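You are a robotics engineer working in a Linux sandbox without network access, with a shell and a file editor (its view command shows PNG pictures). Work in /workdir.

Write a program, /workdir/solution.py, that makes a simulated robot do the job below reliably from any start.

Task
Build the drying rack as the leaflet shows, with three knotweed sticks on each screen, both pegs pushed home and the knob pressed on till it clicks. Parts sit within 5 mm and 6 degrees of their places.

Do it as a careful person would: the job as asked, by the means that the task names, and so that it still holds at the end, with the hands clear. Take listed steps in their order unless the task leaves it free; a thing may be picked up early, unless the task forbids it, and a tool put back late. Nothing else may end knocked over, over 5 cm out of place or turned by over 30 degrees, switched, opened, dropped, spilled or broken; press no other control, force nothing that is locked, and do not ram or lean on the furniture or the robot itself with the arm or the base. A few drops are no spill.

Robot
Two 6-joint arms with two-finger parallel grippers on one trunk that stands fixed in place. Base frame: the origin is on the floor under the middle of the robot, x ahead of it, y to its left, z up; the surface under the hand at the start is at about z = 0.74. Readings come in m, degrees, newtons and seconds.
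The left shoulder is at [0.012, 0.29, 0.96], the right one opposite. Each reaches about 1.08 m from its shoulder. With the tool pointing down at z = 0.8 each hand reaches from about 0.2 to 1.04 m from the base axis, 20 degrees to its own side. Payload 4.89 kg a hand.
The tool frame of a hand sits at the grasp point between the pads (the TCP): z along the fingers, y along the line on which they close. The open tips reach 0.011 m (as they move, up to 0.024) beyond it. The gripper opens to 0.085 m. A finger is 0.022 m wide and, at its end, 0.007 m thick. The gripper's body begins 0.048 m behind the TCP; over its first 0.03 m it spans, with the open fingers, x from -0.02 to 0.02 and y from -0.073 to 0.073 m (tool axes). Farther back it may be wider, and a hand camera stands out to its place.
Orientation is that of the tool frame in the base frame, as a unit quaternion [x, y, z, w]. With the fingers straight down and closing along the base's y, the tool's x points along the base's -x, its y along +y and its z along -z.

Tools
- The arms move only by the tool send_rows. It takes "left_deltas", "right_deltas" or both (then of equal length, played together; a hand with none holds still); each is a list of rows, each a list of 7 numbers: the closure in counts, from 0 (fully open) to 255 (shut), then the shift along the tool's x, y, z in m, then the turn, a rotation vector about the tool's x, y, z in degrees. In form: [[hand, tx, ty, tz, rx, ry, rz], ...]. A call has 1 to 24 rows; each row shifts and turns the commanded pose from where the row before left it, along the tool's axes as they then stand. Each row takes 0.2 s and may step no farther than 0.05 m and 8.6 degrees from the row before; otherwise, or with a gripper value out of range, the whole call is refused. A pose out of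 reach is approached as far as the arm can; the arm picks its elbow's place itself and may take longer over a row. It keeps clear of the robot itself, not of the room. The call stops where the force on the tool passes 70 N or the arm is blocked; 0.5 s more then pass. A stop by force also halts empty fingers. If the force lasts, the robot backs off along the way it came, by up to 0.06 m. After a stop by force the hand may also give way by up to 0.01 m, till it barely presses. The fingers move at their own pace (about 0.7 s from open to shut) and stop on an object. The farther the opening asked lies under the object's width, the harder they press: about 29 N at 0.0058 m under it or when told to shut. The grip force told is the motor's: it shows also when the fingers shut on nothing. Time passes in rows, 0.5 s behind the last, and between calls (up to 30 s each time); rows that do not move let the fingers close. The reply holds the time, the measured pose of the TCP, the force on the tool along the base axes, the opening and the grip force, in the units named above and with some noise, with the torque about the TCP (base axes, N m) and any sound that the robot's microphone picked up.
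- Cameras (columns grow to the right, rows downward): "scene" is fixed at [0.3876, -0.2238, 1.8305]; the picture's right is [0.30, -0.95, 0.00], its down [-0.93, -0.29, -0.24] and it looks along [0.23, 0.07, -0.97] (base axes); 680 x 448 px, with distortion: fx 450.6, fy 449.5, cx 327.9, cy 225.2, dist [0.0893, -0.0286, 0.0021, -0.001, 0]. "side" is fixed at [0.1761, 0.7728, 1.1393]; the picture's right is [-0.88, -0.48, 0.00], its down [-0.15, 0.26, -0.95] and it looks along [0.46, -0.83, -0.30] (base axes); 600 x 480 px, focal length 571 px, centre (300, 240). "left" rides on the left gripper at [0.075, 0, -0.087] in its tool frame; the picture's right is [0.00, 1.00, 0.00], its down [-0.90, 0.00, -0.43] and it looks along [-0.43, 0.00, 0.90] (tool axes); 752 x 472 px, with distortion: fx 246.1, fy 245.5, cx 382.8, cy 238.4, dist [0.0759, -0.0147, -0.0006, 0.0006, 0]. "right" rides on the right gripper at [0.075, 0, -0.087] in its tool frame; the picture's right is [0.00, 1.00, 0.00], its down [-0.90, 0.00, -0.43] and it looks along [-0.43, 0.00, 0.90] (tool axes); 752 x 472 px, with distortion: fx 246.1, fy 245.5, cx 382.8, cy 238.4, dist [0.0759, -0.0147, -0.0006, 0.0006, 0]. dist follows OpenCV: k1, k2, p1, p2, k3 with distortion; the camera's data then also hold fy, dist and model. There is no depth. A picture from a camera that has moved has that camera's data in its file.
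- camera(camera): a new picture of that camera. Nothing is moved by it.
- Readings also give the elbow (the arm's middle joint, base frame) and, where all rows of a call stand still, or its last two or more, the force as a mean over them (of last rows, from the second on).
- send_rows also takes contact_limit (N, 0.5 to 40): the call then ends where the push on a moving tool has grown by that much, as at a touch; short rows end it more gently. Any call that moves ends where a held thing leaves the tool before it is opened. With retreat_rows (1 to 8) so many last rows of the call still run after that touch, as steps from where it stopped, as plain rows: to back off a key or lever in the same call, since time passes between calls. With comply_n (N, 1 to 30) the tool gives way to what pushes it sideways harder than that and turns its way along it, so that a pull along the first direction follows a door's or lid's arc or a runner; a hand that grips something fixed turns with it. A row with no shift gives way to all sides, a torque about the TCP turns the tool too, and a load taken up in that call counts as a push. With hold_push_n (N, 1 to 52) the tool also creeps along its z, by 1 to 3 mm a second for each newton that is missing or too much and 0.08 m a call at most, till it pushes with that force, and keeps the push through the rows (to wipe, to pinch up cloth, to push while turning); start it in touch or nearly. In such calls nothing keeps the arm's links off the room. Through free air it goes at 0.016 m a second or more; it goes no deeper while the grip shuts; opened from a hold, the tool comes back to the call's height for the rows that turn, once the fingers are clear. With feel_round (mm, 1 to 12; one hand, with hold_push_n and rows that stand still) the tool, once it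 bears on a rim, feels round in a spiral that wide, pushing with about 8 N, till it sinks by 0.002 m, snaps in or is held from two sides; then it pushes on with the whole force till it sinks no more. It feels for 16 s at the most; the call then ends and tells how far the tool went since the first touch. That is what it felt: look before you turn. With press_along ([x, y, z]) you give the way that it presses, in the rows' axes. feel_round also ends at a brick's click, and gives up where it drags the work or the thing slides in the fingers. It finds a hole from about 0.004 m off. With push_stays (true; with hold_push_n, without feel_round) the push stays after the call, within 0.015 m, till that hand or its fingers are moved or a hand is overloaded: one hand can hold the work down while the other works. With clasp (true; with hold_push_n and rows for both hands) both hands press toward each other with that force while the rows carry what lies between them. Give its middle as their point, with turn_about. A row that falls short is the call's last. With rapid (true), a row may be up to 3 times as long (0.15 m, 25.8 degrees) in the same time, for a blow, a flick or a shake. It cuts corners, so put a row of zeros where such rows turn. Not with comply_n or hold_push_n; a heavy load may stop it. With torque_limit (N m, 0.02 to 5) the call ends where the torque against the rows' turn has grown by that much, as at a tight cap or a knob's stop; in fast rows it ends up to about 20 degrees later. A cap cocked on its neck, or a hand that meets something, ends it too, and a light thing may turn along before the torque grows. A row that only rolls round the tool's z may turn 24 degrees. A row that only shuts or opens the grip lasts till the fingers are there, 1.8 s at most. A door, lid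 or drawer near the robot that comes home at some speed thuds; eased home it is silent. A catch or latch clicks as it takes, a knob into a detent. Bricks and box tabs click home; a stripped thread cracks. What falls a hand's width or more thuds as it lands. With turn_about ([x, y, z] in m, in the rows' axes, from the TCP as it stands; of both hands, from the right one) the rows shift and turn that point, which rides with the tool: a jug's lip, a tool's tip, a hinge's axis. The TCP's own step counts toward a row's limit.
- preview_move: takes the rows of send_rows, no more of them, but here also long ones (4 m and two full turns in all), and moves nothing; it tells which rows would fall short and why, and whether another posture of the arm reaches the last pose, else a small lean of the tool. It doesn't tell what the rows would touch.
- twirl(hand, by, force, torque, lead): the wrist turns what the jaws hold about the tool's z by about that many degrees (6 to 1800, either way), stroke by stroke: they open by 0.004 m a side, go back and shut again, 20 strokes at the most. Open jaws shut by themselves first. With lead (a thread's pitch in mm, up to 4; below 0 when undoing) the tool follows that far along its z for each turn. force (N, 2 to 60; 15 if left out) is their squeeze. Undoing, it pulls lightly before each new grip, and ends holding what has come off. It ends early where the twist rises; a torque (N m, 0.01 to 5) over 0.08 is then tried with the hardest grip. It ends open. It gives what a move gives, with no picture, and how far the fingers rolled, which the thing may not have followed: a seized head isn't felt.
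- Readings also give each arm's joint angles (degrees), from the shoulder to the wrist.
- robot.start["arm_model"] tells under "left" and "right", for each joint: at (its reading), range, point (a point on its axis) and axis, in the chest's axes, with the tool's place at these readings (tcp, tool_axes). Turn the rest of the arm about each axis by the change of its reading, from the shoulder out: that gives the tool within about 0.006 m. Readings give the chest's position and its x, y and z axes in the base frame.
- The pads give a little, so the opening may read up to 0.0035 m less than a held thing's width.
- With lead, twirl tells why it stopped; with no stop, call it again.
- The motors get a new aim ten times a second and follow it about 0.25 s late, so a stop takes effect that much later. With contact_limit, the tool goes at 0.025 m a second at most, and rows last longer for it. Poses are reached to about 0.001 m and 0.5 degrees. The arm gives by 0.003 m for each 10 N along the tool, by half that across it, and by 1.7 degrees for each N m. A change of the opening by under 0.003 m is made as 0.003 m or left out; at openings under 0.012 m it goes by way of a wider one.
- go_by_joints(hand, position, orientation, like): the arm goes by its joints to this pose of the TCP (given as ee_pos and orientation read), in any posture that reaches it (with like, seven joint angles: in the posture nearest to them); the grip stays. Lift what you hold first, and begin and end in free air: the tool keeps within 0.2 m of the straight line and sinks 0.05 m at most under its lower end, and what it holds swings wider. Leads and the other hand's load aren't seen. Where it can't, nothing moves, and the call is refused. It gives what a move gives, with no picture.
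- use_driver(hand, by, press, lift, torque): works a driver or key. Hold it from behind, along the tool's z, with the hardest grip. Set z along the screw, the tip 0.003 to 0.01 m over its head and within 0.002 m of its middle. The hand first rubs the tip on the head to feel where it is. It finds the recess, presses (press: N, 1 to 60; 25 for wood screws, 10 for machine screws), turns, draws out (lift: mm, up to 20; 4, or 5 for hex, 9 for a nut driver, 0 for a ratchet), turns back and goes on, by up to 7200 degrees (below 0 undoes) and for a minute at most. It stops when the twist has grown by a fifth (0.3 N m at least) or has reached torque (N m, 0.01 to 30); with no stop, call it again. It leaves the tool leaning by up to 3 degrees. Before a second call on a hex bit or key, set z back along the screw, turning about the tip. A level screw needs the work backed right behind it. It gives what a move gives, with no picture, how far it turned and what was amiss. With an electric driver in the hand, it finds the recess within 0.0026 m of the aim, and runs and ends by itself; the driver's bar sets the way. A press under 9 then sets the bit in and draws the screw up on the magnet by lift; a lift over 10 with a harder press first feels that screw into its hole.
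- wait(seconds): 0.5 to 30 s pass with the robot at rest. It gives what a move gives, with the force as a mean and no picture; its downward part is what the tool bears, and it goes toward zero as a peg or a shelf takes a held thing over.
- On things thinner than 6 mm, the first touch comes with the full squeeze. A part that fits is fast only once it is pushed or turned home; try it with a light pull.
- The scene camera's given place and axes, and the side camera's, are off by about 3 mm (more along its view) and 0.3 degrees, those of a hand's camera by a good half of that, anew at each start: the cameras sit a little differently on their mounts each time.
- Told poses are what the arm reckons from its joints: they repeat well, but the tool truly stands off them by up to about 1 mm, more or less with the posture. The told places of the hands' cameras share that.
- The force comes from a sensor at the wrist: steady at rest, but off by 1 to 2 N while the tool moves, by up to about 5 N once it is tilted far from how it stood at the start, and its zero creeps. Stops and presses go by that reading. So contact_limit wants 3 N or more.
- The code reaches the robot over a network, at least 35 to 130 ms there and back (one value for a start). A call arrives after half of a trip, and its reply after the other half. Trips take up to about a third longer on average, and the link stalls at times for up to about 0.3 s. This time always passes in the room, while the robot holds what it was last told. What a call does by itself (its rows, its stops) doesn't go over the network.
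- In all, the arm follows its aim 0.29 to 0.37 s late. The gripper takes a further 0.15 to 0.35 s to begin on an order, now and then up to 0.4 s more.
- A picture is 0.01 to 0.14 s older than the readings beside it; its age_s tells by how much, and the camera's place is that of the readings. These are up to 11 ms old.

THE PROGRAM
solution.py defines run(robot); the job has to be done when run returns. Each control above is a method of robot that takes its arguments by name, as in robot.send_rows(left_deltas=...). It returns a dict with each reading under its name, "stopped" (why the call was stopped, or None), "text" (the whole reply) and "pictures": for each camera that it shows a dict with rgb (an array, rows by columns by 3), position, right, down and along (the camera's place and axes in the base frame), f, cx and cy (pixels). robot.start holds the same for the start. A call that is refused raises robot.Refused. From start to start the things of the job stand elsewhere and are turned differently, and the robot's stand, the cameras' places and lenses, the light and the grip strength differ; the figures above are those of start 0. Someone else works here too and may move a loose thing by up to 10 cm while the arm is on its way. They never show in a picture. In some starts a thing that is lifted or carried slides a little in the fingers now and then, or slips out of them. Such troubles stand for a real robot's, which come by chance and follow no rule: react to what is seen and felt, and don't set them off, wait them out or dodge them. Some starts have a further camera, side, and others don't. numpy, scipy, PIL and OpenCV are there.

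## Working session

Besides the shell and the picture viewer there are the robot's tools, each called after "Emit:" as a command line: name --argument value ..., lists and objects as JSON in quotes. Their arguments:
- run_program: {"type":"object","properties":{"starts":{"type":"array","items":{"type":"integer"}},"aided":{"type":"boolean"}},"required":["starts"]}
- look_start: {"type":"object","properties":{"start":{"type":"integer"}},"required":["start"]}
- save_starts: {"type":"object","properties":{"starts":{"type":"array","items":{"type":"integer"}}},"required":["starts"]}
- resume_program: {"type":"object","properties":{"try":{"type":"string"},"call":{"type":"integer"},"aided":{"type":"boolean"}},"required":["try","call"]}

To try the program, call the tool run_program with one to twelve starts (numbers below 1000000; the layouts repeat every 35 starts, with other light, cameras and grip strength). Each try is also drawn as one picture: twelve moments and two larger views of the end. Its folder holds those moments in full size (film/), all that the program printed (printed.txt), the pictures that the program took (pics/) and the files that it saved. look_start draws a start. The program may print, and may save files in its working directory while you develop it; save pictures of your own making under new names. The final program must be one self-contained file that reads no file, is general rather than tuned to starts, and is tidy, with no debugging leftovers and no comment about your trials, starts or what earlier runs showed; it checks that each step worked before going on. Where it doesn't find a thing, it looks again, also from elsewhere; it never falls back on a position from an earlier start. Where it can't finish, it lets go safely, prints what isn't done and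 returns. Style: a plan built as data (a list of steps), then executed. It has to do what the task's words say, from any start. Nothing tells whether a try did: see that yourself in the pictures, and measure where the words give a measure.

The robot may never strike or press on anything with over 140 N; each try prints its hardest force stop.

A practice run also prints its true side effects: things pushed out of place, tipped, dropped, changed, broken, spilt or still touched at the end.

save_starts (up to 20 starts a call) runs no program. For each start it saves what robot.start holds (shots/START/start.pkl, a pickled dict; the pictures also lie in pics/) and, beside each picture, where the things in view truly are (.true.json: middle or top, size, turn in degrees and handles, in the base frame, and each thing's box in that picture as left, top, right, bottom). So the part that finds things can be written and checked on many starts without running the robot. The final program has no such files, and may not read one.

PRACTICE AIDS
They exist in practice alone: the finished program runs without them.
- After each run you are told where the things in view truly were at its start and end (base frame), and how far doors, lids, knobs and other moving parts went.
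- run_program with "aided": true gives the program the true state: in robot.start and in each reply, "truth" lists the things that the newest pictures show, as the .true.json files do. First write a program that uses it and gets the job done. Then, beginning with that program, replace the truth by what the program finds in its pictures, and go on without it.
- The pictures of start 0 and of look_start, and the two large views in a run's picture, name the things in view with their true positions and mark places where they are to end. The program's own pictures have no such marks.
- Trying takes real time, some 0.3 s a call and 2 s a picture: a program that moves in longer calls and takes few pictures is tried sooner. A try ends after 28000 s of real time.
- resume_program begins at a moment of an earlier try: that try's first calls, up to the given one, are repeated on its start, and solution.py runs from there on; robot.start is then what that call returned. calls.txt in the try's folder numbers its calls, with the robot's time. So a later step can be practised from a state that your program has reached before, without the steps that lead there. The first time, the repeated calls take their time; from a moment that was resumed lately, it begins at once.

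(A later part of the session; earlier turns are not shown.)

```bash
cd /workdir; cat src/c_vis.py src/d_find.py
```

```text
# ---------------------------------------------------------------------------
# Pictures, and fitting a shape's edges to them
# ---------------------------------------------------------------------------

SWELL_PX = 0.4


def saturation(rgb):
    return (rgb.max(-1) - rgb.min(-1)) / (rgb.max(-1) + 20)


def brightness(rgb):
    return np.log(rgb.mean(-1) + 40)


def darkness(rgb):
    return -brightness(rgb)


@dataclass(frozen=True)
class Tint:
    """A colour as log(red / green) and log(green / blue), with the range of its brightness."""
    warm: float
    yellow: float
    level: tuple = (30, 300)
    slack: float = 0.09

    def __call__(self, rgb):
        r, g, b = np.moveaxis(np.log(rgb + 4), -1, 0)
        size = np.hypot(self.warm, self.yellow)
        along = ((r - g) * self.warm + (g - b) * self.yellow) / size ** 2
        across = ((r - g) * self.yellow - (g - b) * self.warm) / size
        top = rgb.max(-1)
        lit = np.clip(np.minimum(top / self.level[0], self.level[1] / (top + 1)), 0, 1) ** 3
        return lit * np.clip((along - 0.25) / 0.45, 0, 1) * np.exp(-0.5 * (across / self.slack) ** 4)


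class View:
    """One picture with its camera. `blockers` are the (shape, pose) pairs of the robot in it."""

    def __init__(self, picture):
        axes = np.array([picture["right"], picture["down"], picture["along"]]).T
        self.T = pose(picture["position"], Rotation.from_matrix(axes).as_matrix())
        self.focal = np.array([picture["f"], picture.get("fy", picture["f"])], float)
        self.centre = np.array([picture["cx"], picture["cy"]], float) - 0.5
        self.lens = np.array(picture.get("dist", np.zeros(5)), float)
        self.blockers = []
        rgb = np.asarray(picture["rgb"], np.float32)[..., :3]
        self.size = np.array(rgb.shape[1::-1])
        coarse = cv2.resize(rgb, None, fx=0.2, fy=0.2, interpolation=cv2.INTER_AREA).reshape(-1, 3)
        greys = coarse[(coarse.min(1) > 0.72 * coarse.max(1)) & (coarse.max(1) > 70) & (coarse.max(1) < 250)]
        white = np.median(greys if len(greys) > 50 else coarse, axis=0)
        self.rgb = rgb * (150 / np.maximum(white, 1)).astype(np.float32)

    @property
    def eye(self):
        return self.T[:3, 3]

    def project(self, points):
        """Pixels of the points; those behind the camera or far aside land outside the picture."""
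        q = (points - self.eye) @ self.T[:3, :3]
        depth = np.maximum(q[..., 2], 1e-6)
        x, y = np.clip(q[..., 0] / depth, -4, 4), np.clip(q[..., 1] / depth, -4, 4)
        r = np.minimum(x * x + y * y, 3.2)
        k1, k2, p1, p2, k3 = self.lens
        scale = 1 + r * (k1 + r * (k2 + r * k3))
        bent = np.stack([x * scale + 2 * p1 * x * y + p2 * (r + 2 * x * x),
                         y * scale + 2 * p2 * x * y + p1 * (r + 2 * y * y)], -1)
        return bent * self.focal + self.centre

    def lift(self, pixels):
        """Points one metre deep on the sight lines through the pixels."""
        flat = cv2.undistortPoints(((pixels - self.centre) / self.focal).reshape(-1, 1, 2), np.eye(3), self.lens)
        return apply(self.T, np.c_[flat.reshape(-1, 2), np.ones(len(pixels))])

    def shows(self, pixels, border=3):
        return ((pixels >= border) & (pixels <= self.size - 1 - border)).all(-1)

    def sample(self, pixels, image=None):
        pixels = pixels.astype(np.float32)
        return cv2.remap(self.rgb if image is None else image, pixels[..., 0], pixels[..., 1],
                         cv2.INTER_LINEAR, borderMode=cv2.BORDER_REPLICATE)

    def reach(self, points, placed):
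        """Share of the way to each point at which the sight line first meets a placed shape."""
        return first_hits(self.eye, points - self.eye, placed)

    def nearness(self, placed):
        """An image of one over the depth of the robot and the placed shapes."""
        small = self.size // 6
        pixels = (np.stack(np.meshgrid(*map(np.arange, small)), -1) + 0.5) * self.size / small
        depths = self.reach(self.lift(pixels.reshape(-1, 2)), [*self.blockers, *placed])
        return cv2.resize((1 / depths).reshape(small[::-1]).astype(np.float32), tuple(self.size))

    def patches(self, shape, T, others):
        """The colours where the placed shape should show, and those of the free ground around it."""
        pixels = self.project(apply(T, shape.skeleton))
        pixels = pixels[self.shows(pixels)]
        if len(pixels) < 8:
            return np.zeros((0, 3)), np.zeros((0, 3))
        rim = 0.012 * self.focal[0] / np.linalg.norm(apply(T, shape.middle) - self.eye)
        grid = np.stack(np.meshgrid(*np.linspace(pixels.min(0) - rim, pixels.max(0) + rim, 40).T), -1).reshape(-1, 2)
        grid = grid[self.shows(grid)]
        far, colours = self.lift(grid), self.sample(grid[None])[0]
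        own = self.reach(far, [(shape, T)])
        rest = self.reach(far, [*((s, U) for s, U in others if not s.plain), *self.blockers])
        return colours[own < rest], colours[np.isinf(own) & np.isinf(rest)]


class Outline:
    """The edges of a placed shape that one view can show, with the picture's response across them."""

    STEP = 0.5

    def __init__(self, shape, T, view, others, reach_px, cue):
        self.view = view
        sight = unit(apply(inv(T), view.eye) - shape.points)
        facing = np.einsum("nij,nj->ni", shape.faces, sight)
        rim = (facing.max(1) > 0) & (facing.min(1) <= 0)
        keep = rim | (shape.creased & (facing.min(1) > 0.12))
        keep &= np.abs((sight * shape.tangents).sum(1)) < 0.96
        keep &= view.shows(view.project(apply(T, shape.points)), 5)
        keep = np.flatnonzero(keep)
        keep = keep[view.reach(apply(T, shape.points[keep]), [(shape, T)]) > 0.997]
        self.thinning = 1 + len(keep) // 500
        keep = keep[::self.thinning]
        outward = unit(np.cross(sight[keep], shape.tangents[keep]))
        outward *= np.sign((outward * shape.faces[keep].sum(1)).sum(1))[:, None]
        points, outward = apply(T, shape.points[keep]), outward @ T[:3, :3].T
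        pixel = np.linalg.norm(points - view.eye, axis=1, keepdims=True) / view.focal[0]
        others = [*((s, U) for s, U in others if not s.plain), *view.blockers]
        beside = [view.reach(points + k * pixel * outward, others) for k in (2.5, -1.5)]
        seen = np.minimum(*beside) > 1 - 2 / view.focal[0]
        own = view.reach(points + 2.5 * pixel * outward, [(shape, T)])
        self.rim = rim[keep][seen]
        self.bare = self.rim & (np.isinf(own) & np.isinf(beside[0]))[seen]
        self.local, points, outward = shape.points[keep][seen], points[seen], outward[seen]
        self.pixels = view.project(points)
        along = unit(view.project(points + 1e-4 * shape.tangents[keep][seen] @ T[:3, :3].T) - self.pixels)
        self.normals = along[:, ::-1] * [1, -1]
        self.normals *= np.sign(((view.project(points + 1e-4 * outward) - self.pixels) * self.normals).sum(1))[:, None]
        self.offsets = np.arange(-np.ceil(reach_px), np.ceil(reach_px) + 0.1, self.STEP)
        if len(points):
            self.slope, self.response = self._respond(along, cue)

    def _respond(self, along, cue):
        """Edges against the bare background count only where the cue falls from inside to outside."""
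        padded = np.arange(-4, len(self.offsets) + 4) * self.STEP + self.offsets[0]
        line = self.pixels[:, None] + padded[None, :, None] * self.normals[:, None]
        colour = np.mean([self.view.sample(line + k * along[:, None]) for k in (-1.2, 0, 1.2)], axis=0)
        inner, outer = colour[:, :-8], colour[:, 8:]
        slope = np.linalg.norm(colour[:, 6:-2] - colour[:, 2:-6], axis=2)
        level = 0.5 * (inner.mean(2) + outer.mean(2)) + 40
        gate = np.where(self.bare[:, None], np.clip(0.1 + (cue(inner) - cue(outer)) / 0.15, 0.1, 1.0), 0.6)
        return slope, gate * np.tanh(slope / level / 0.3)

    def moved(self, T):
        """How far each edge point has gone across its edge at pose T, in pixels."""
        return ((self.view.project(apply(T, self.local)) - self.pixels) * self.normals).sum(1)

    def jacobian(self, frame, inside):
        """The same for small twists of a frame that carries the shape at `inside`."""
        here = self.moved(frame @ inside)
        return np.stack([(self.moved(nudged(frame, 1e-5 * axis) @ inside) - here) / 1e-5 for axis in np.eye(6)], 1)

    def matches(self, expected, width):
        """The offset and strength of the likeliest picture edge near each expected offset."""
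        s = self.slope
        peak = np.zeros(s.shape, bool)
        peak[:, 1:-1] = (s[:, 1:-1] >= s[:, :-2]) & (s[:, 1:-1] > s[:, 2:])
        nearness = np.exp(-0.5 * ((self.offsets - expected[:, None]) / width) ** 2)
        best = np.clip(np.argmax(self.response * peak * nearness, 1), 1, s.shape[1] - 2)
        row = np.arange(len(s))
        a, b, c = s[row, best - 1], s[row, best], s[row, best + 1]
        refined = np.clip(0.5 * (a - c) / np.minimum(a - 2 * b + c, -1e-6), -0.5, 0.5)
        return self.offsets[best] + refined * self.STEP, self.response[row, best] * peak[row, best]


@dataclass
class Fit:
    """A fitted pose. `edges` is the mean strength of the picture's edges at the `count` points of its outline."""
    T: np.ndarray
    edges: float = 0.0
    count: int = 0
    colour: float = 0.0

    @property
    def merit(self):
        return self.edges * self.colour

    @property
    def believed(self):
        return self.edges > 0.27 and self.merit > 0.17

    @property
    def clear(self):
        return self.merit > 0.33

    @property
    def evidence(self):
        """Unlike the merit, this grows with each further edge that the pose explains."""
        return self.count * (self.edges - 0.2) * max(self.colour, 0.01)


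def fit(members, views, others, doubt, frame=None, cue=saturation):
    """Moves (shape, pose) pairs as one body onto the edges in the views; gives the first one's pose.

    `doubt` is how far they may be off, in millimetres and degrees along the axes of `frame`.
    Without a frame these are the robot's axes, through the first shape's middle.
    Blur makes bright things look thicker and dark ones thinner, so that swell is fitted as well.
    """
    sigma = np.array(doubt, float) * np.repeat([MM, np.radians(1)], 3)
    first = pose(apply(members[0][1], members[0][0].middle)) if frame is None else frame
    carried = [(shape, inv(first) @ T) for shape, T in members]

    def outlines(frame, reach_px):
        placed = [(shape, frame @ inside) for shape, inside in carried]
        found = [(Outline(shape, T, view, [*others, *placed[:k], *placed[k + 1:]], reach_px(view), cue), carried[k][1])
                 for k, (shape, T) in enumerate(placed) for view in views]
        return [(outline, inside) for outline, inside in found if len(outline.local)]

    def search_px(view):
        travel = 2.5 * (sigma[:3].max() + sigma[3:].max() * members[0][0].radius)
        return np.clip(travel * view.focal[0] / max(np.linalg.norm(first[:3, 3] - view.eye), 0.08), 4, 60)

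    frame, swell = nudged(first, coarse_twist(outlines(first, search_px), first, sigma)), 0.0
    prior = np.append(sigma, SWELL_PX) ** -2
    for widths in ((2.5, 2.0, 1.5), (1.2, 1.0, 0.8, 0.8)):
        seen = outlines(frame, lambda view: 2.5 * widths[0])
        if sum(len(o.local) for o, _ in seen) < 8:
            return Fit(members[0][1])
        J = np.vstack([np.c_[o.jacobian(frame, inside), o.rim] for o, inside in seen])
        for width in widths:
            now = [o.moved(frame @ inside) + swell * o.rim for o, inside in seen]
            found, strength = np.hstack([o.matches(n, width) for (o, _), n in zip(seen, now)])
            error = found - np.hstack(now)
            weight = strength * np.clip(1 - (error / (2 * width)) ** 2, 0, 1) ** 2
            pull = J.T @ (weight * error) - prior * np.append(twist_between(first, frame), swell)
            step = np.linalg.solve(J.T @ (J * weight[:, None]) + np.diag(prior), pull)
            frame, swell = nudged(frame, step[:6]), swell + step[6]
    shares = np.hstack([np.full(len(o.local), o.thinning) for o, _ in seen])
    edges = np.average(strength * np.exp(-0.5 * (error / 1.2) ** 2), weights=shares)
    return Fit(frame @ carried[0][1], float(edges), int(shares.sum()))


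def coarse_twist(outlines, frame, sigma):
    """The best of many twists within the doubt, judged by the edge responses."""
    noise = np.random.default_rng(0).standard_normal((1500, 6)).clip(-2.5, 2.5)
    noise[0] = 0
    some = slice(None, None, 1 + sum(len(o.local) for o, _ in outlines) // 400)
    tables = [(o.response[some], o.jacobian(frame, inside)[some], o.offsets) for o, inside in outlines]
    best = np.zeros(6)
    for scale, blur in ((1.0, 3.0), (0.4, 2.0), (0.15, 1.0)) if tables else ():
        twists = best + noise * sigma * scale
        score, count = 0, 0
        for response, J, offsets in tables:
            smooth = cv2.GaussianBlur(response, (0, 1), blur)
            column = ((J @ twists.T - offsets[0]) / Outline.STEP + 0.5).clip(0, len(offsets) - 1).astype(int)
            score, count = score + np.take_along_axis(smooth, column, 1).sum(0), count + len(J)
        best = twists[np.argmax(score / count - 0.002 * ((twists / sigma) ** 2).sum(1))]
    return best


def calibrated_mount(views):
    """Where a hand's camera really sits, from views in which that hand is wide open."""
    seen = [copy.copy(view) for view in views]
    for view in seen:
        view.T, view.blockers = CAMERA_MOUNT, []
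    pads = fit([(OPEN_PADS, np.eye(4))], seen, [], (1.5, 1.5, 1.5, 0.01, 0.01, 0.01), cue=darkness)
    return inv(pads.T) @ CAMERA_MOUNT


# ---------------------------------------------------------------------------
# Finding things: colour maps seen from above propose poses, the edge fit tests them
# ---------------------------------------------------------------------------

CELL = 0.002
WORK_AREA = np.array([[0.20, -0.76], [1.10, 0.62]])


def around(point, reach):
    return point[:2] + [[-reach], [reach]]


def lying(shape, rotation=np.eye(4), on=(TABLE_Z + MAT_Z) / 2):
    """The pose in which a turned shape rests on a level, with its middle over the origin."""
    points = apply(rotation, np.vstack(shape.corners))
    middle = (points.min(0) + points.max(0)) / 2
    return pose((-middle[0], -middle[1], on - points[:, 2].min())) @ rotation


@dataclass(frozen=True)
class Rest:
    """A way to lie. The template matches `poses[0]` over `turns`; all poses are then tried there.

    A `fixed` rest has but one height; in a `fallen` one a thing lies only after a mishap.
    """
    poses: tuple
    turns: tuple = tuple(range(0, 180, 6))
    doubt: tuple = (3, 3, 4, 3, 3, 4)
    slices: tuple = ()
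    fixed: bool = False
    fallen: bool = False
    odds: float = 1.0

    def raised(self, rise):
        """The same on top of something, where it is less likely and may lie askew."""
        return replace(self, poses=tuple(shift(z=rise) @ T for T in self.poses), doubt=(4, 4, 6, 6, 6, 6), odds=0.7 * self.odds)


@dataclass(frozen=True, eq=False)
class Kind:
    """Things without a tint are pale and told apart by `bearing`: the way in which they lie from the base."""
    name: str
    shape: Shape
    tint: Tint | None
    rests: tuple
    count: int = 1
    bearing: float | None = None

    @property
    def cue(self):
        return saturation if self.tint else brightness


def turned(T, count):
    return tuple(turn(Z, 360 * k / count) @ T for k in range(count))


DARK_WOOD = Tint(0.30, 0.20, (30, 140))
PALE_WOOD = Tint(0.16, 0.25, (100, 300))
SQUARE = tuple(range(-16, 17, 2))
ALL_ROUND = tuple(range(0, 360, 12))
FLAT = (4, 4, 0.01, 0.01, 0.01, 2)

side_kind = Kind("side", SIDE, Tint(0.39, 0.42), (
    Rest(turned(pose((0, 0, MAT_Z + 0.026)), 2), doubt=(5, 5, 1, 0.7, 0.7, 4),
         slices=(0.785, 0.85, 0.91, 0.94), fixed=True),
    Rest(tuple(T for face in (-90, 90) for T in turned(lying(SIDE, turn(Y, face)), 2)), doubt=(6, 6, 4, 3, 3, 4), fallen=True)), 2)
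base_kind = Kind("base", BASE, DARK_WOOD, (Rest((lying(BASE, on=TABLE_Z),), doubt=(3, 3, 1, 0.5, 0.5, 4), fixed=True),))
rail_kind = Kind("rail", RAIL, DARK_WOOD, (Rest((lying(RAIL),)),))
screen_kind = Kind("screen", SCREEN, PALE_WOOD, (Rest(turned(lying(SCREEN) @ shift(y=-9), 4), tuple(range(0, 90, 5))),), 3)
stick_kind = Kind("stick", STICK, Tint(-0.10, 0.49), (Rest((lying(STICK),)),), 9)
knob_kind = Kind("knob", KNOB, Tint(0.9, 0.05, slack=0.2), (
    Rest(turned(shift(x=-6) @ lying(KNOB, turn(Y, 96)), 8), (0,), (2.5, 2.5, 3, 2, 2, 12)),
    Rest((pose((0, 0, MAT_Z + 0.012)),), (0,), (3, 3, 1, 1, 1, 1), fixed=True),
    Rest((lying(KNOB, turn(Y, 180)),), (0,), (3, 3, 4, 1, 1, 1), odds=0.8)))
holder_kind = Kind("knob holder", KNOB_HOLDER, PALE_WOOD, (
    Rest((lying(KNOB_HOLDER, on=MAT_Z),), tuple(range(0, 90, 10)), (2, 2, 0.5, 0.5, 0.5, 6), fixed=True),))
peg_kind = Kind("peg", PEG, Tint(0.15, 0.45, (70, 300)), (
    Rest((lying(PEG),), ALL_ROUND, (2, 2, 4, 4, 4, 8)),
    Rest(tuple(lying(PEG, turn(X, roll)) for roll in (90, -90, 180)), ALL_ROUND, (2, 2, 4, 4, 4, 8), odds=0.8)), 2)
leaflet_kind = Kind("leaflet", LEAFLET, None, (Rest((pose((0, 0, TABLE_Z)),), SQUARE, (3, 14, 1, 0.3, 1, 2)),), bearing=0)
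mat_kinds = [Kind("mat", shape, None, (Rest((lying(shape, on=TABLE_Z),), SQUARE, FLAT),), bearing=bearing)
             for shape, bearing in zip(MATS, (100, -100))]


def footprint(points_by_piece, size):
    mask = np.zeros((2 * size + 1,) * 2, np.uint8)
    for points in points_by_piece:
        cells = np.round(16 * (points[:, 1::-1] / CELL + size)).astype(np.int32)
        cv2.fillConvexPoly(mask, cv2.convexHull(cells), 255, cv2.LINE_8, 4)
    return mask > 0


def grown(mask, cells):
    disc = cv2.getStructuringElement(cv2.MORPH_ELLIPSE, (2 * cells + 1,) * 2)
    return cv2.dilate(mask.astype(np.uint8), disc) > 0


def templates(kind, rest, heading_degrees):
    """(height, kernel) pairs that weigh a thing's inside against a band around it."""
    pieces = [apply(turn(Z, heading_degrees) @ rest.poses[0], p) for p in kind.shape.corners]
    every = np.vstack(pieces)
    low, high = every[:, 2].min(), every[:, 2].max()
    size = int(np.abs(every[:, :2]).max() / CELL) + 10
    whole = footprint(pieces, size)
    if rest.slices:
        cuts = [(z, footprint([p for p in pieces if p[:, 2].min() <= z <= p[:, 2].max()], size)) for z in rest.slices]
        bands = [(z, cut, grown(whole, 4) & ~cut) for z, cut in cuts]
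    elif kind.tint:
        blur = int(0.3 * (high - low) / CELL)
        bands = [(0.3 * low + 0.7 * high, whole, grown(whole, blur + 4) & ~grown(whole, blur))]
    else:
        grounded = grown(footprint([every[every[:, 2] < MAT_Z + MM]], size), 6)
        bands = [(MAT_Z - 0.004, whole & grown(~whole, 3) & grounded, grown(whole, 3) & ~whole & grounded)]
    return [(z, (inside / inside.sum() - 0.85 * outside / outside.sum()).astype(np.float32) / len(bands))
            for z, inside, outside in bands]


class Finder:
    """Looks for things in a set of views, within an area; `tall` things hide what is behind them."""

    def __init__(self, views, tall=(), area=WORK_AREA):
        self.views, self.corner = views, area[0]
        self.nearness = {view: view.nearness(tall) for view in views}
        self.cells = np.stack(np.meshgrid(*(np.arange(*limits, CELL) for limits in area.T), indexing="ij"), -1)

    def sees(self, view, points):
        """The pixels of a grid of points, and which of them are in plain sight."""
        pixels, depths = view.project(points), (points - view.eye) @ view.T[:3, 2]
        return pixels, view.shows(pixels) & (view.sample(pixels, self.nearness[view]) * depths < 1)

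    def layer(self, tint, z):
        """How well the views agree on the tint (or, without one, on pale borders) at height z."""
        points = np.dstack([self.cells, np.full(self.cells.shape[:2], z)])
        total, weights = 0, 0.02
        for view in self.views:
            pixels, seen = self.sees(view, points)
            weight = seen * unit(view.eye - points)[..., 2] ** 2
            colours = view.sample(pixels)
            if tint:
                value = tint(colours)
            else:
                level = brightness(colours)
                value = np.tanh((level - cv2.GaussianBlur(level, (0, 0), 3)) / 0.03) * (saturation(colours) < 0.15)
            total, weights = total + weight * value, weights + weight
        return (total / weights).astype(np.float32)

    def taken(self, kind, known, z):
        """The cells at height z that belong to known things of much the same colour."""
        taken = np.zeros(self.cells.shape[:2], np.uint8)
        for shape, T in known if kind.tint else ():
            points = apply(T, np.vstack(shape.corners))
            alike = shape is kind.shape or not (shape.plain or {shape, kind.shape} & {STICK, KNOB})
            if alike and -0.03 < z - points[:, 2].min() and z - points[:, 2].max() < 0.005:
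                cells = (points[:, :2] - self.corner) / CELL
                cv2.fillConvexPoly(taken, cv2.convexHull(cells[:, ::-1].round().astype(np.int32)), 1)
        return taken

    def proposals(self, kind, rest, known):
        """Poses about the origin at which the rest's template matches, best first."""
        layer = lru_cache(maxsize=None)(lambda z: self.layer(kind.tint, z) * (1 - self.taken(kind, known, z)))
        scores = np.array([sum(cv2.filter2D(layer(round(z, 3)), -1, kernel, borderType=cv2.BORDER_CONSTANT)
                               for z, kernel in templates(kind, rest, angle)) for angle in rest.turns])
        best, angles = scores.max(0), scores.argmax(0)
        for T in (T for shape, T in known if shape is BASE and kind.bearing is not None):
            best *= unit(self.cells - T[:2, 3]) @ turn(Z, kind.bearing)[:2, 0] > 0.6
        for _ in range(kind.count + 5):
            cell = np.unravel_index(best.argmax(), best.shape)
            if best[cell] < 0.12:
                return
            T = pose((*self.cells[cell], 0)) @ turn(Z, rest.turns[angles[cell]])
            yield best[cell], T, rest
            best[np.abs(self.cells - self.cells[cell]).max(-1) < 0.012] = 0
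            best[kind.shape.box_distance(apply(inv(T @ rest.poses[0]), np.dstack(
                [self.cells, np.full(best.shape, apply(rest.poses[0], kind.shape.middle)[2])]))) < 0] = 0

    def find(self, kind, rests, known, count, refuted=()):
        """Up to `count` well-supported fits that clash neither with `known` nor with each other.

        It takes more to be believed at the `refuted` places, where a close look has shown no such thing.
        """
        proposals = sorted((p for rest in rests for p in self.proposals(kind, rest, known)), key=lambda p: -p[0])
        found = []
        tested = []  # dev
        for score, T, rest in proposals:
            if len(found) >= count and score < 0.75 * min(s for s, _ in found):
                break
            views = self.clearest(kind.shape, T @ rest.poses[0])
            best = likeliest(judge(kind, T @ lie, views, known, rest.doubt) for lie in rest.poses)
            middle = apply(best.T, kind.shape.middle)
            best.colour *= rest.odds * 0.6 ** sum(np.linalg.norm(middle - place) < 0.012 for place in refuted)
            tested.append((round(float(score), 2), round(best.edges, 2), round(best.colour, 2), best.T[:3, 3].round(3)))  # dev
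            if best.believed:
                found.append((score, settled(kind, best, views, known) if kind.tint else best))
        self.tested = tested  # dev
        kept = []
        for _, best in sorted(found, key=lambda f: -f[1].merit):
            placed = [*known, *((kind.shape, k.T) for k in kept)]
            if kind.shape.plain or plausible(kind.shape, best.T, placed):
                kept.append(best)
        return kept[:count]

    def clearest(self, shape, T):
        """The three views that show most of a placed shape, and from nearest."""
        points = apply(T, shape.skeleton[::1 + len(shape.skeleton) // 40])
        scores = [self.sees(view, points[None])[1].mean() / np.linalg.norm(points.mean(0) - view.eye) for view in self.views]
        return [self.views[k] for k in np.argsort(scores)[::-1][:3]]


def judge(kind, start, views, others, doubt, frame=None):
    """Fits a thing's edges, and measures how well its colour stands out there."""
    result = fit([(kind.shape, start)], views, others, doubt, frame, kind.cue)
    own, around = (np.vstack(c) for c in zip(*(view.patches(kind.shape, result.T, others) for view in views)))
    if len(own) and kind.tint:
        result.colour = float(kind.tint(own).mean() - kind.tint(around).sum() / (len(around) + 1))
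    elif len(own):
        result.colour = float(np.mean(saturation(own) < 0.15))
    return result


def likeliest(fits):
    """The fit with most evidence; one that comes later must be clearly better."""
    return reduce(lambda best, other: other if other.evidence > best.evidence + 0.06 * abs(best.evidence) else best, fits)


def plausible(shape, T, others):
    """Whether a thing neither lies inside another nor floats."""
    apart_from_all = all(other.plain or gap(shape, T, other, U) > -3 * MM for other, U in others)
    return apart_from_all and any(gap(shape, T, other, U) < 0.015 for other, U in others)


def settled(kind, free, views, others):
    """The same thing at rest on what lies under it, unless the freely fitted pose suits the pictures clearly better."""
    shape = kind.shape
    rest, lie = max(((rest, lie) for rest in kind.rests for lie in rest.poses), key=lambda pair: pair[1][2, :3] @ free.T[2, :3])
    upright = Rotation.align_vectors([Z], [free.T[:3, :3] @ lie[2, :3]])[0].as_matrix() @ free.T[:3, :3]
    middle = apply(free.T, shape.middle)
    sight = middle - views[0].eye

    def as_seen(T):
        """The pose with the turn and the height of T that lies on the line of sight."""
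        moved = middle + sight * (apply(T, shape.middle)[2] - middle[2]) / min(sight[2], -0.02)
        return pose(moved - T[:3, :3] @ shape.middle, T[:3, :3])

    flat = pose(apply(lie, shape.middle) - upright @ shape.middle, upright)
    guesses = [shift(z=-4.5) @ flat, shift(z=4.5) @ flat] + [free.T] * bool(apart(flat, free.T)[1] > 6)
    starts, results = [], []
    for T in [flat] if rest.fixed else guesses:
        for _ in () if rest.fixed else range(2):
            T = resting(shape, as_seen(T), others, apart(flat, T)[1] < 0.5)
        if all(max(apart(T, earlier)) > 0.7 for earlier in starts):
            starts.append(T)
            results.append(fit([(shape, as_seen(T))], views, others, (1.5, 1.5, 0.3, 0.3, 0.3, 1.5), cue=kind.cue))
    best = max(results, key=lambda result: result.edges)
    sunk = any(gap(shape, free.T, other, T) < -2 * MM for other, T in others if other is TABLE or other in MATS)
    return Fit(best.T, best.edges, best.count, free.colour) if sunk or best.edges > free.edges - 0.05 else free
```

```bash
cd /workdir; cat src/e_arm.py src/f_plan.py
```

```text
# ---------------------------------------------------------------------------
# An arm: kinematics, moves, grip and camera
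# ---------------------------------------------------------------------------

class Setback(Exception):
    """An attempt went wrong in a way that a new attempt may put right."""


class Chain:
    """The joints of one arm, from the robot's own model of it. Angles here are in radians."""

    def __init__(self, start, name, tool):
        model = start["arm_model"][name]
        chest = pose(start["chest position"], np.array(start["chest axes"]).T)
        self.used = [k for k, axis in enumerate(model["axis"]) if np.any(axis)]
        self.points = apply(chest, np.array(model["point"])[self.used])
        self.axes = unit(np.array(model["axis"])[self.used] @ chest[:3, :3].T)
        self.home = np.radians(model["at"])[self.used]
        self.limits = np.radians(np.array(model["range"])[self.used] + [6, -6])
        self.tool = tool

    def forward(self, q):
        """The tool's pose, and a point and the direction of each joint's axis."""
        T, points, axes = np.eye(4), [], []
        for point, axis, angle in zip(self.points, self.axes, q - self.home):
            points.append(apply(T, point))
            axes.append(T[:3, :3] @ axis)
            R = cv2.Rodrigues(axis * angle)[0]
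            T = T @ pose(point - R @ point, R)
        return T @ self.tool, np.array(points), np.array(axes)

    def solve(self, goal):
        """Joint angles for a tool pose in the arm's usual posture; None if there are none."""
        q = self.home.copy()
        swing = heading(goal[:3, 3] - self.points[0]) - heading(self.tool[:3, 3] - self.points[0])
        q[0] += np.radians(swing) * self.axes[0, 2]
        T, _, axes = self.forward(q)
        q[-1] += rotvec(goal @ inv(T)) @ axes[-1]
        for _ in range(15):
            T, points, axes = self.forward(q)
            error = np.r_[goal[:3, 3] - T[:3, 3], rotvec(goal @ inv(T))]
            if np.abs(error).max() < 1e-4:
                q[-1] = (q[-1] + np.pi) % (2 * np.pi) - np.pi
                within = ((q > self.limits[:, 0]) & (q < self.limits[:, 1])).all()
                return q if within and abs(axes[3] @ axes[5]) < 0.94 else None
            J = np.vstack([np.cross(axes, T[:3, 3] - points).T, axes.T])
            step = np.linalg.solve(J.T @ J + 1e-5 * np.eye(6), J.T @ error)
            q += step * min(1, 0.5 / np.abs(step).max())
        return None

    def bones(self, q):
        """Centres of balls, 0.05 m in radius, that cover the forearm and the wrist."""
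        T, points, axes = self.forward(q)
        wrist = points[-1] - 0.1 * T[:3, 2]
        corners = [points[2], points[3], points[4], wrist, (wrist + points[-1]) / 2]
        return np.vstack([np.linspace(a, b, int(np.linalg.norm(b - a) / 0.03) + 2) for a, b in zip(corners, corners[1:])])


EFFORT = np.array([0.04, 0.02, 0.02, 0.01, 0.01, 0.03])
HOVER = 50


class Arm:
    """One arm with its hand.

    aim:      the pose that it is taken to be told; the readings scatter about it and keep it true
    load:     the thing that it holds, at the pose `in_hand` and with the opening `held_at`
    way_back: the poses by which a load leaves its work; an empty hand backs off by `depth` millimetres
    """

    def __init__(self, robot, name):
        self.robot, self.name = robot, name
        self.reply = robot.start
        self.chain = Chain(robot.start, name, self.T)
        self.aim = self.T
        self.asked = FULL_OPENING
        self.mount = None
        self.load, self.in_hand, self.held_at = None, np.eye(4), 0.0
        self.way_back, self.depth = [], 0
        self.clicks = 0

    def reading(self, what):
        return np.array(self.reply[f"{self.name}_{what}"], float)

    @property
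    def T(self):
        return pose(self.reading("ee_pos"), Rotation.from_quat(self.reading("orientation")).as_matrix())

    @property
    def joints(self):
        return np.radians(self.reading("joint angles"))[self.chain.used]

    @property
    def opening(self):
        return float(self.reading("grip_width")) / MM

    @property
    def shapes(self):
        return hand_shapes(round(self.opening))

    def holds(self):
        return self.load is not None and self.opening > self.held_at - 3

    def effort(self, *postures):
        """Roughly the seconds that it takes to go through the postures."""
        return sum(np.degrees(np.abs(b - a)) @ EFFORT for a, b in zip((self.joints, *postures), postures))

    def rows(self, twists):
        closure = int(round(np.clip(255 * (1 - self.asked / FULL_OPENING), 0, 255)))
        return {f"{self.name}_deltas": [[closure, *map(float, t[:3]), *map(float, np.degrees(t[3:]))] for t in twists]}

    def can_follow(self, poses):
        """Asks the robot, which also knows its own body, whether the poses are within reach."""
        stops = [self.aim, *poses[::-1 - len(poses) // 24][::-1]]
        reply = self.robot.preview_move(**self.rows(map(twist_between, stops, stops[1:])))
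        note("  preview", reply["text"][:300]) if "short" in reply["text"] or not DEV.setdefault("pv", 0) else None; DEV["pv"] = 1  # dev
        return "short by" not in reply["text"]

    def send(self, twists, **options):
        """Sends rows; tells why they were cut short, or None."""
        goal = reduce(nudged, twists, self.aim)
        self.reply = self.robot.send_rows(**self.rows(twists), **options)
        log_move(self, twists, options, goal)  # dev
        distance, angle = apart(goal, self.T)
        self.aim = between(goal, self.T, 0.35 if distance < 1.5 and angle < 0.7 else 1)
        self.clicks += any(sound in self.reply["text"] for sound in ("click", "snap"))
        if self.load and not self.holds():
            raise Setback(f"the {self.load.kind.name} has slipped out of the fingers")
        return self.reply["stopped"] or ("out of reach" if "out of reach" in self.reply["text"] else None)

    def move(self, *poses, stride=40, **options):
        """Straight moves through the poses."""
        stops = swept(self.aim, *poses, stride=stride)[1:]
        for first in range(0, len(stops), 24):
            chunk = [self.aim, *stops[first:first + 24]]
            stopped = self.send(list(map(twist_between, chunk, chunk[1:])), **options)
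            if stopped:
                return stopped
        return None

    def advance(self, goal):
        """Brings the empty fingers to a pose along their own direction, the last of the way gently."""
        self.depth = HOVER
        self.move(goal @ shift(z=-25))
        self.move(goal, contact_limit=6)
        if apart(self.T, goal)[0] > 2:
            raise Setback("the fingers met something on their way")

    def grip(self, opening):
        if opening != self.asked:
            self.asked = opening
            self.send([np.zeros(6)])

    def look(self):
        """A new picture from this hand, placed by the tool's pose and the camera's true mount."""
        view = View(self.robot.camera(camera=self.name)["pictures"][self.name])
        log_view(self, view)  # dev
        view.T = self.T @ (CAMERA_MOUNT if self.mount is None else self.mount)
        view.blockers = [(shape, self.T) for shape in self.shapes]
        return view


# ---------------------------------------------------------------------------
# The plan: how each kind of part is held, and the steps of the leaflet
# ---------------------------------------------------------------------------

SAME = (np.eye(4),)
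EITHER_WAY = (np.eye(4), HALF_TURN)


@dataclass(frozen=True, eq=False)
class Grasp:
    """From above, with the fingertips at `tips` in the part's frame, and `width` between the pads, in millimetres.

    The hand's camera points to `camera`; the hand leans that way by `lean`, and then goes on by `depth`.
    """
    tips: tuple
    camera: float
    lean: float
    width: float
    depth: float = 0.0

    @cached_property
    def hold(self):
        """The tool's pose in the part's frame."""
        direction = turn(Z, self.camera) @ turn(Y, self.lean) @ turn(X, 180)
        return shift(*self.tips) @ direction @ shift(z=self.depth - tip_depth(self.width))


def corner(lean):
    """How far a leaning pad's corner hangs below the middle of its tip."""
    return 11 * abs(np.sin(np.radians(lean)))


@dataclass(frozen=True, eq=False)
class Handling:
    """Lengths in millimetres. All lists have their likeliest entry first.

    slack:   how much wider than the part the fingers may come to it
    release: how much wider they open to let go
    grasps:  groups of equally good grasps; the last ones set a part right that has fallen over
    spins:   turns that leave the part looking the same, to choose from when taking it
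    play:    how far it may stand off its place in the rack, along and about its own axes
    """
    slack: tuple
    release: float
    grasps: list
    spins: tuple
    play: tuple


SIGNS = (1, -1)
HANDLING = {
    side_kind: Handling(
        (22, 12), 14,
        [[Grasp((0, 0, 145 + corner(lean)), 90 * way, lean * way * side, 10) for way in SIGNS for side in SIGNS[:1 + (lean > 0)]]
         for lean in (0, 12, 24)]
        + [[Grasp((face * (corner(90 - lean) - bite), 0, 151), 90 - 90 * way, lean * way * face, 24) for way in SIGNS for face in SIGNS]
           for bite in (8, 3.5) for lean in (55, 45, 65)],
        SAME, (0.5, 0.5, 0.3, 0.15, 0.4, 0.3)),
    screen_kind: Handling(
        (16, 6), 9,
        [[Grasp((0, -63 - corner(90 - lean), 3 + corner(lean)), camera, lean, 16)]
         for camera, lean in ((90, -30), (90, -18), (-90, 15), (90, -4), (-90, 3), (-90, 30))],
        SAME, (1, 1, 0.3, 0.2, 0.2, 0.6)),
    stick_kind: Handling(
        (14, 8, 4), 4,
        [[Grasp((along, 0, -depth - 0.3 * corner(lean)), 0, lean, 16)] for depth in (4, 2.5)
         for along, lean in ((15, 0), (2, 0), (36, 0), (-20, 0), (12, -12), (0, 15), (12, -25), (0, 28))],
        tuple(turn(X, roll) @ end for roll in (0, 8, -8) for end in EITHER_WAY), (2, 0.7, 0.5, 0.1, 0.5, 0.5)),
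    rail_kind: Handling(
        (16, 8), 10,
        [[Grasp((along, 0, height + corner(lean)), 0, lean, 44)]
         for lean, height in ((0, 2.5), (0, 6), (15, 2.5), (-15, 2.5)) for along in (0, 25, -25)],
        EITHER_WAY, (1.5, 0.8, 0.3, 0.2, 0.2, 0.5)),
    peg_kind: Handling(
        (15, 7), 8,
        [[Grasp((along, 0, height + corner(lean)), camera, lean, 13)] for height in (-1.7, 9) for camera, lean in (
            (180, 10), (180, 0), (180, -12), (180, 25), (0, 0), (0, 15), (0, -15), (180, -25), (0, 28), (0, -28))
         for along in (-8, -3)]
        + [[Grasp((along, 2.4 * face, height), 90 * way, lean * way * face, width) for way in SIGNS for face in SIGNS]
           for along, height, lean, width in ((-7.6, 7.5, 45, 15.2), (5.5, 4, 135, 41.4))],
        SAME, (1, 0.5, 0.3, 1, 1, 2)),
    knob_kind: Handling(
        (16, 7), 10,
        [[Grasp((0, 0, 18), 0, lean, 27.6, depth)]
         for depth in (6, 0) for lean in (15, 0, -15, -82, 48, -68, -96, 60, -52, 36, -38, -135)],
        tuple(turn(Z, angle) for angle in (180, 0, 168, 192, 90, -90, 45, -45, 135, -135)), (0.5, 0.5, 1, 1, 1, 0.1)),
}


@dataclass(frozen=True, eq=False)
class Step:
    """An action on the part `name`, whose `place` is given in the rack's frame; the `hosts` take that part.

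    way_in:  offsets from its seat through which the part comes; it is looked at in the first two
    seats:   offsets from its place at which it may be let go, best first
    way_out: how far the hand then backs off, in millimetres
    push:    the newtons with which it may be pushed in
    short:   the millimetres by which it may stop short of its seat
    leeway:  how far from its place it may be seen afterwards, along and about its own axes
    """
    action: str
    name: str
    kind: Kind
    place: np.ndarray
    hosts: tuple = ()
    way_in: tuple = ()
    seats: tuple = SAME
    way_out: float = 45
    push: float = 6
    short: float = 3
    leeway: tuple = (3.5, 3.5, 3.5, 4, 4, 4)

    @property
    def nudges(self):
        """Shifts across the way in, to try one after the other where the part is blocked."""
        across = np.eye(3)[np.argsort(np.abs(self.way_in[1][:3, 3]))[:2]]
        return [np.zeros(3)] * 2 + [side * 1.5 * MM * axis for axis in across for side in (1, -1)]

    def __str__(self):
        return f"{self.action} the {self.name}"


STICK_SEATS = tuple(shift(0, aside, drop) @ turn(X, roll) @ end for drop, aside, roll in (
    (1.5, 0, 0), (3.5, 0, 0), (3, 0, 12), (3, 0, -12), (5, 0, 0), (5, 0, 13), (5, 0, -13), (5.5, 3, 0), (5.5, -3, 0),
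    (8, 3, 0), (8, -3, 0), (8, 0, 14), (8, 0, -14)) for end in EITHER_WAY)
KNOB_SEATS = tuple(turn(Z, side * angle) for angle in (90, 65, 115, 40, 140, 15, 165) for side in (1, -1))


def leaflet_steps():
    """The rack's frame: origin on top of the base, x along it, front towards -y."""
    ends = {"first": np.eye(4), "second": HALF_TURN}
    sides = tuple(f"{end} side" for end in ends)
    steps = [Step("make room round", "base", base_kind, np.eye(4))]
    steps += [Step("fit", f"{end} side", side_kind, T @ shift(-SLOT_X), ("base",), (shift(z=55), shift(z=30)))
              for end, T in ends.items()]
    for level, height in zip(("bottom", "middle", "top"), RUNNER_TOPS):
        screen = Step("fit", f"{level} screen", screen_kind, shift(0, 0.6, height), sides,
                      (shift(0, -140, 8), shift(0, -118, 6), shift(0, -3, 4)), (shift(z=0.5),))
        steps.append(screen)
        for notch, y in (("front", -NOTCH_PITCH), ("middle", 0), ("back", NOTCH_PITCH)):
            steps.append(Step("fit", f"{notch} stick of the {screen.name}", stick_kind, screen.place @ shift(0, y, 12),
                              (screen.name,), (shift(z=155 - height), shift(z=20)), STICK_SEATS, max(45, 135 - height),
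                              leeway=(3.5, 3, 2.5, 4, 2.5, 4)))
    steps.append(Step("fit", "rail", rail_kind, shift(z=SIDE_HEIGHT), sides, (shift(z=60), shift(z=36)), EITHER_WAY))
    for end, T in ends.items():
        home, side = T @ shift(-SLOT_X - 5, 0, SIDE_HEIGHT + 15.9), (f"{end} side",)
        steps.append(Step("fit", f"{end} peg", peg_kind, home @ shift(x=-10), side, (shift(-23, 0, 12), shift(x=-9)),
                          (shift(z=0.9),), push=3.5, leeway=(6, 3, 3, 8, 8, 12)))
        steps.append(Step("push home", f"{end} peg", peg_kind, home, side))
    knob = "knob", knob_kind, shift(z=SIDE_HEIGHT + 12), ("rail",)
    steps.append(Step("fit", *knob, (shift(z=35), shift(z=15)), KNOB_SEATS, push=8, short=8, leeway=(3, 3, 9, 10, 10, 10)))
    return steps + [Step("press on", *knob)]


PLAN = leaflet_steps()
```

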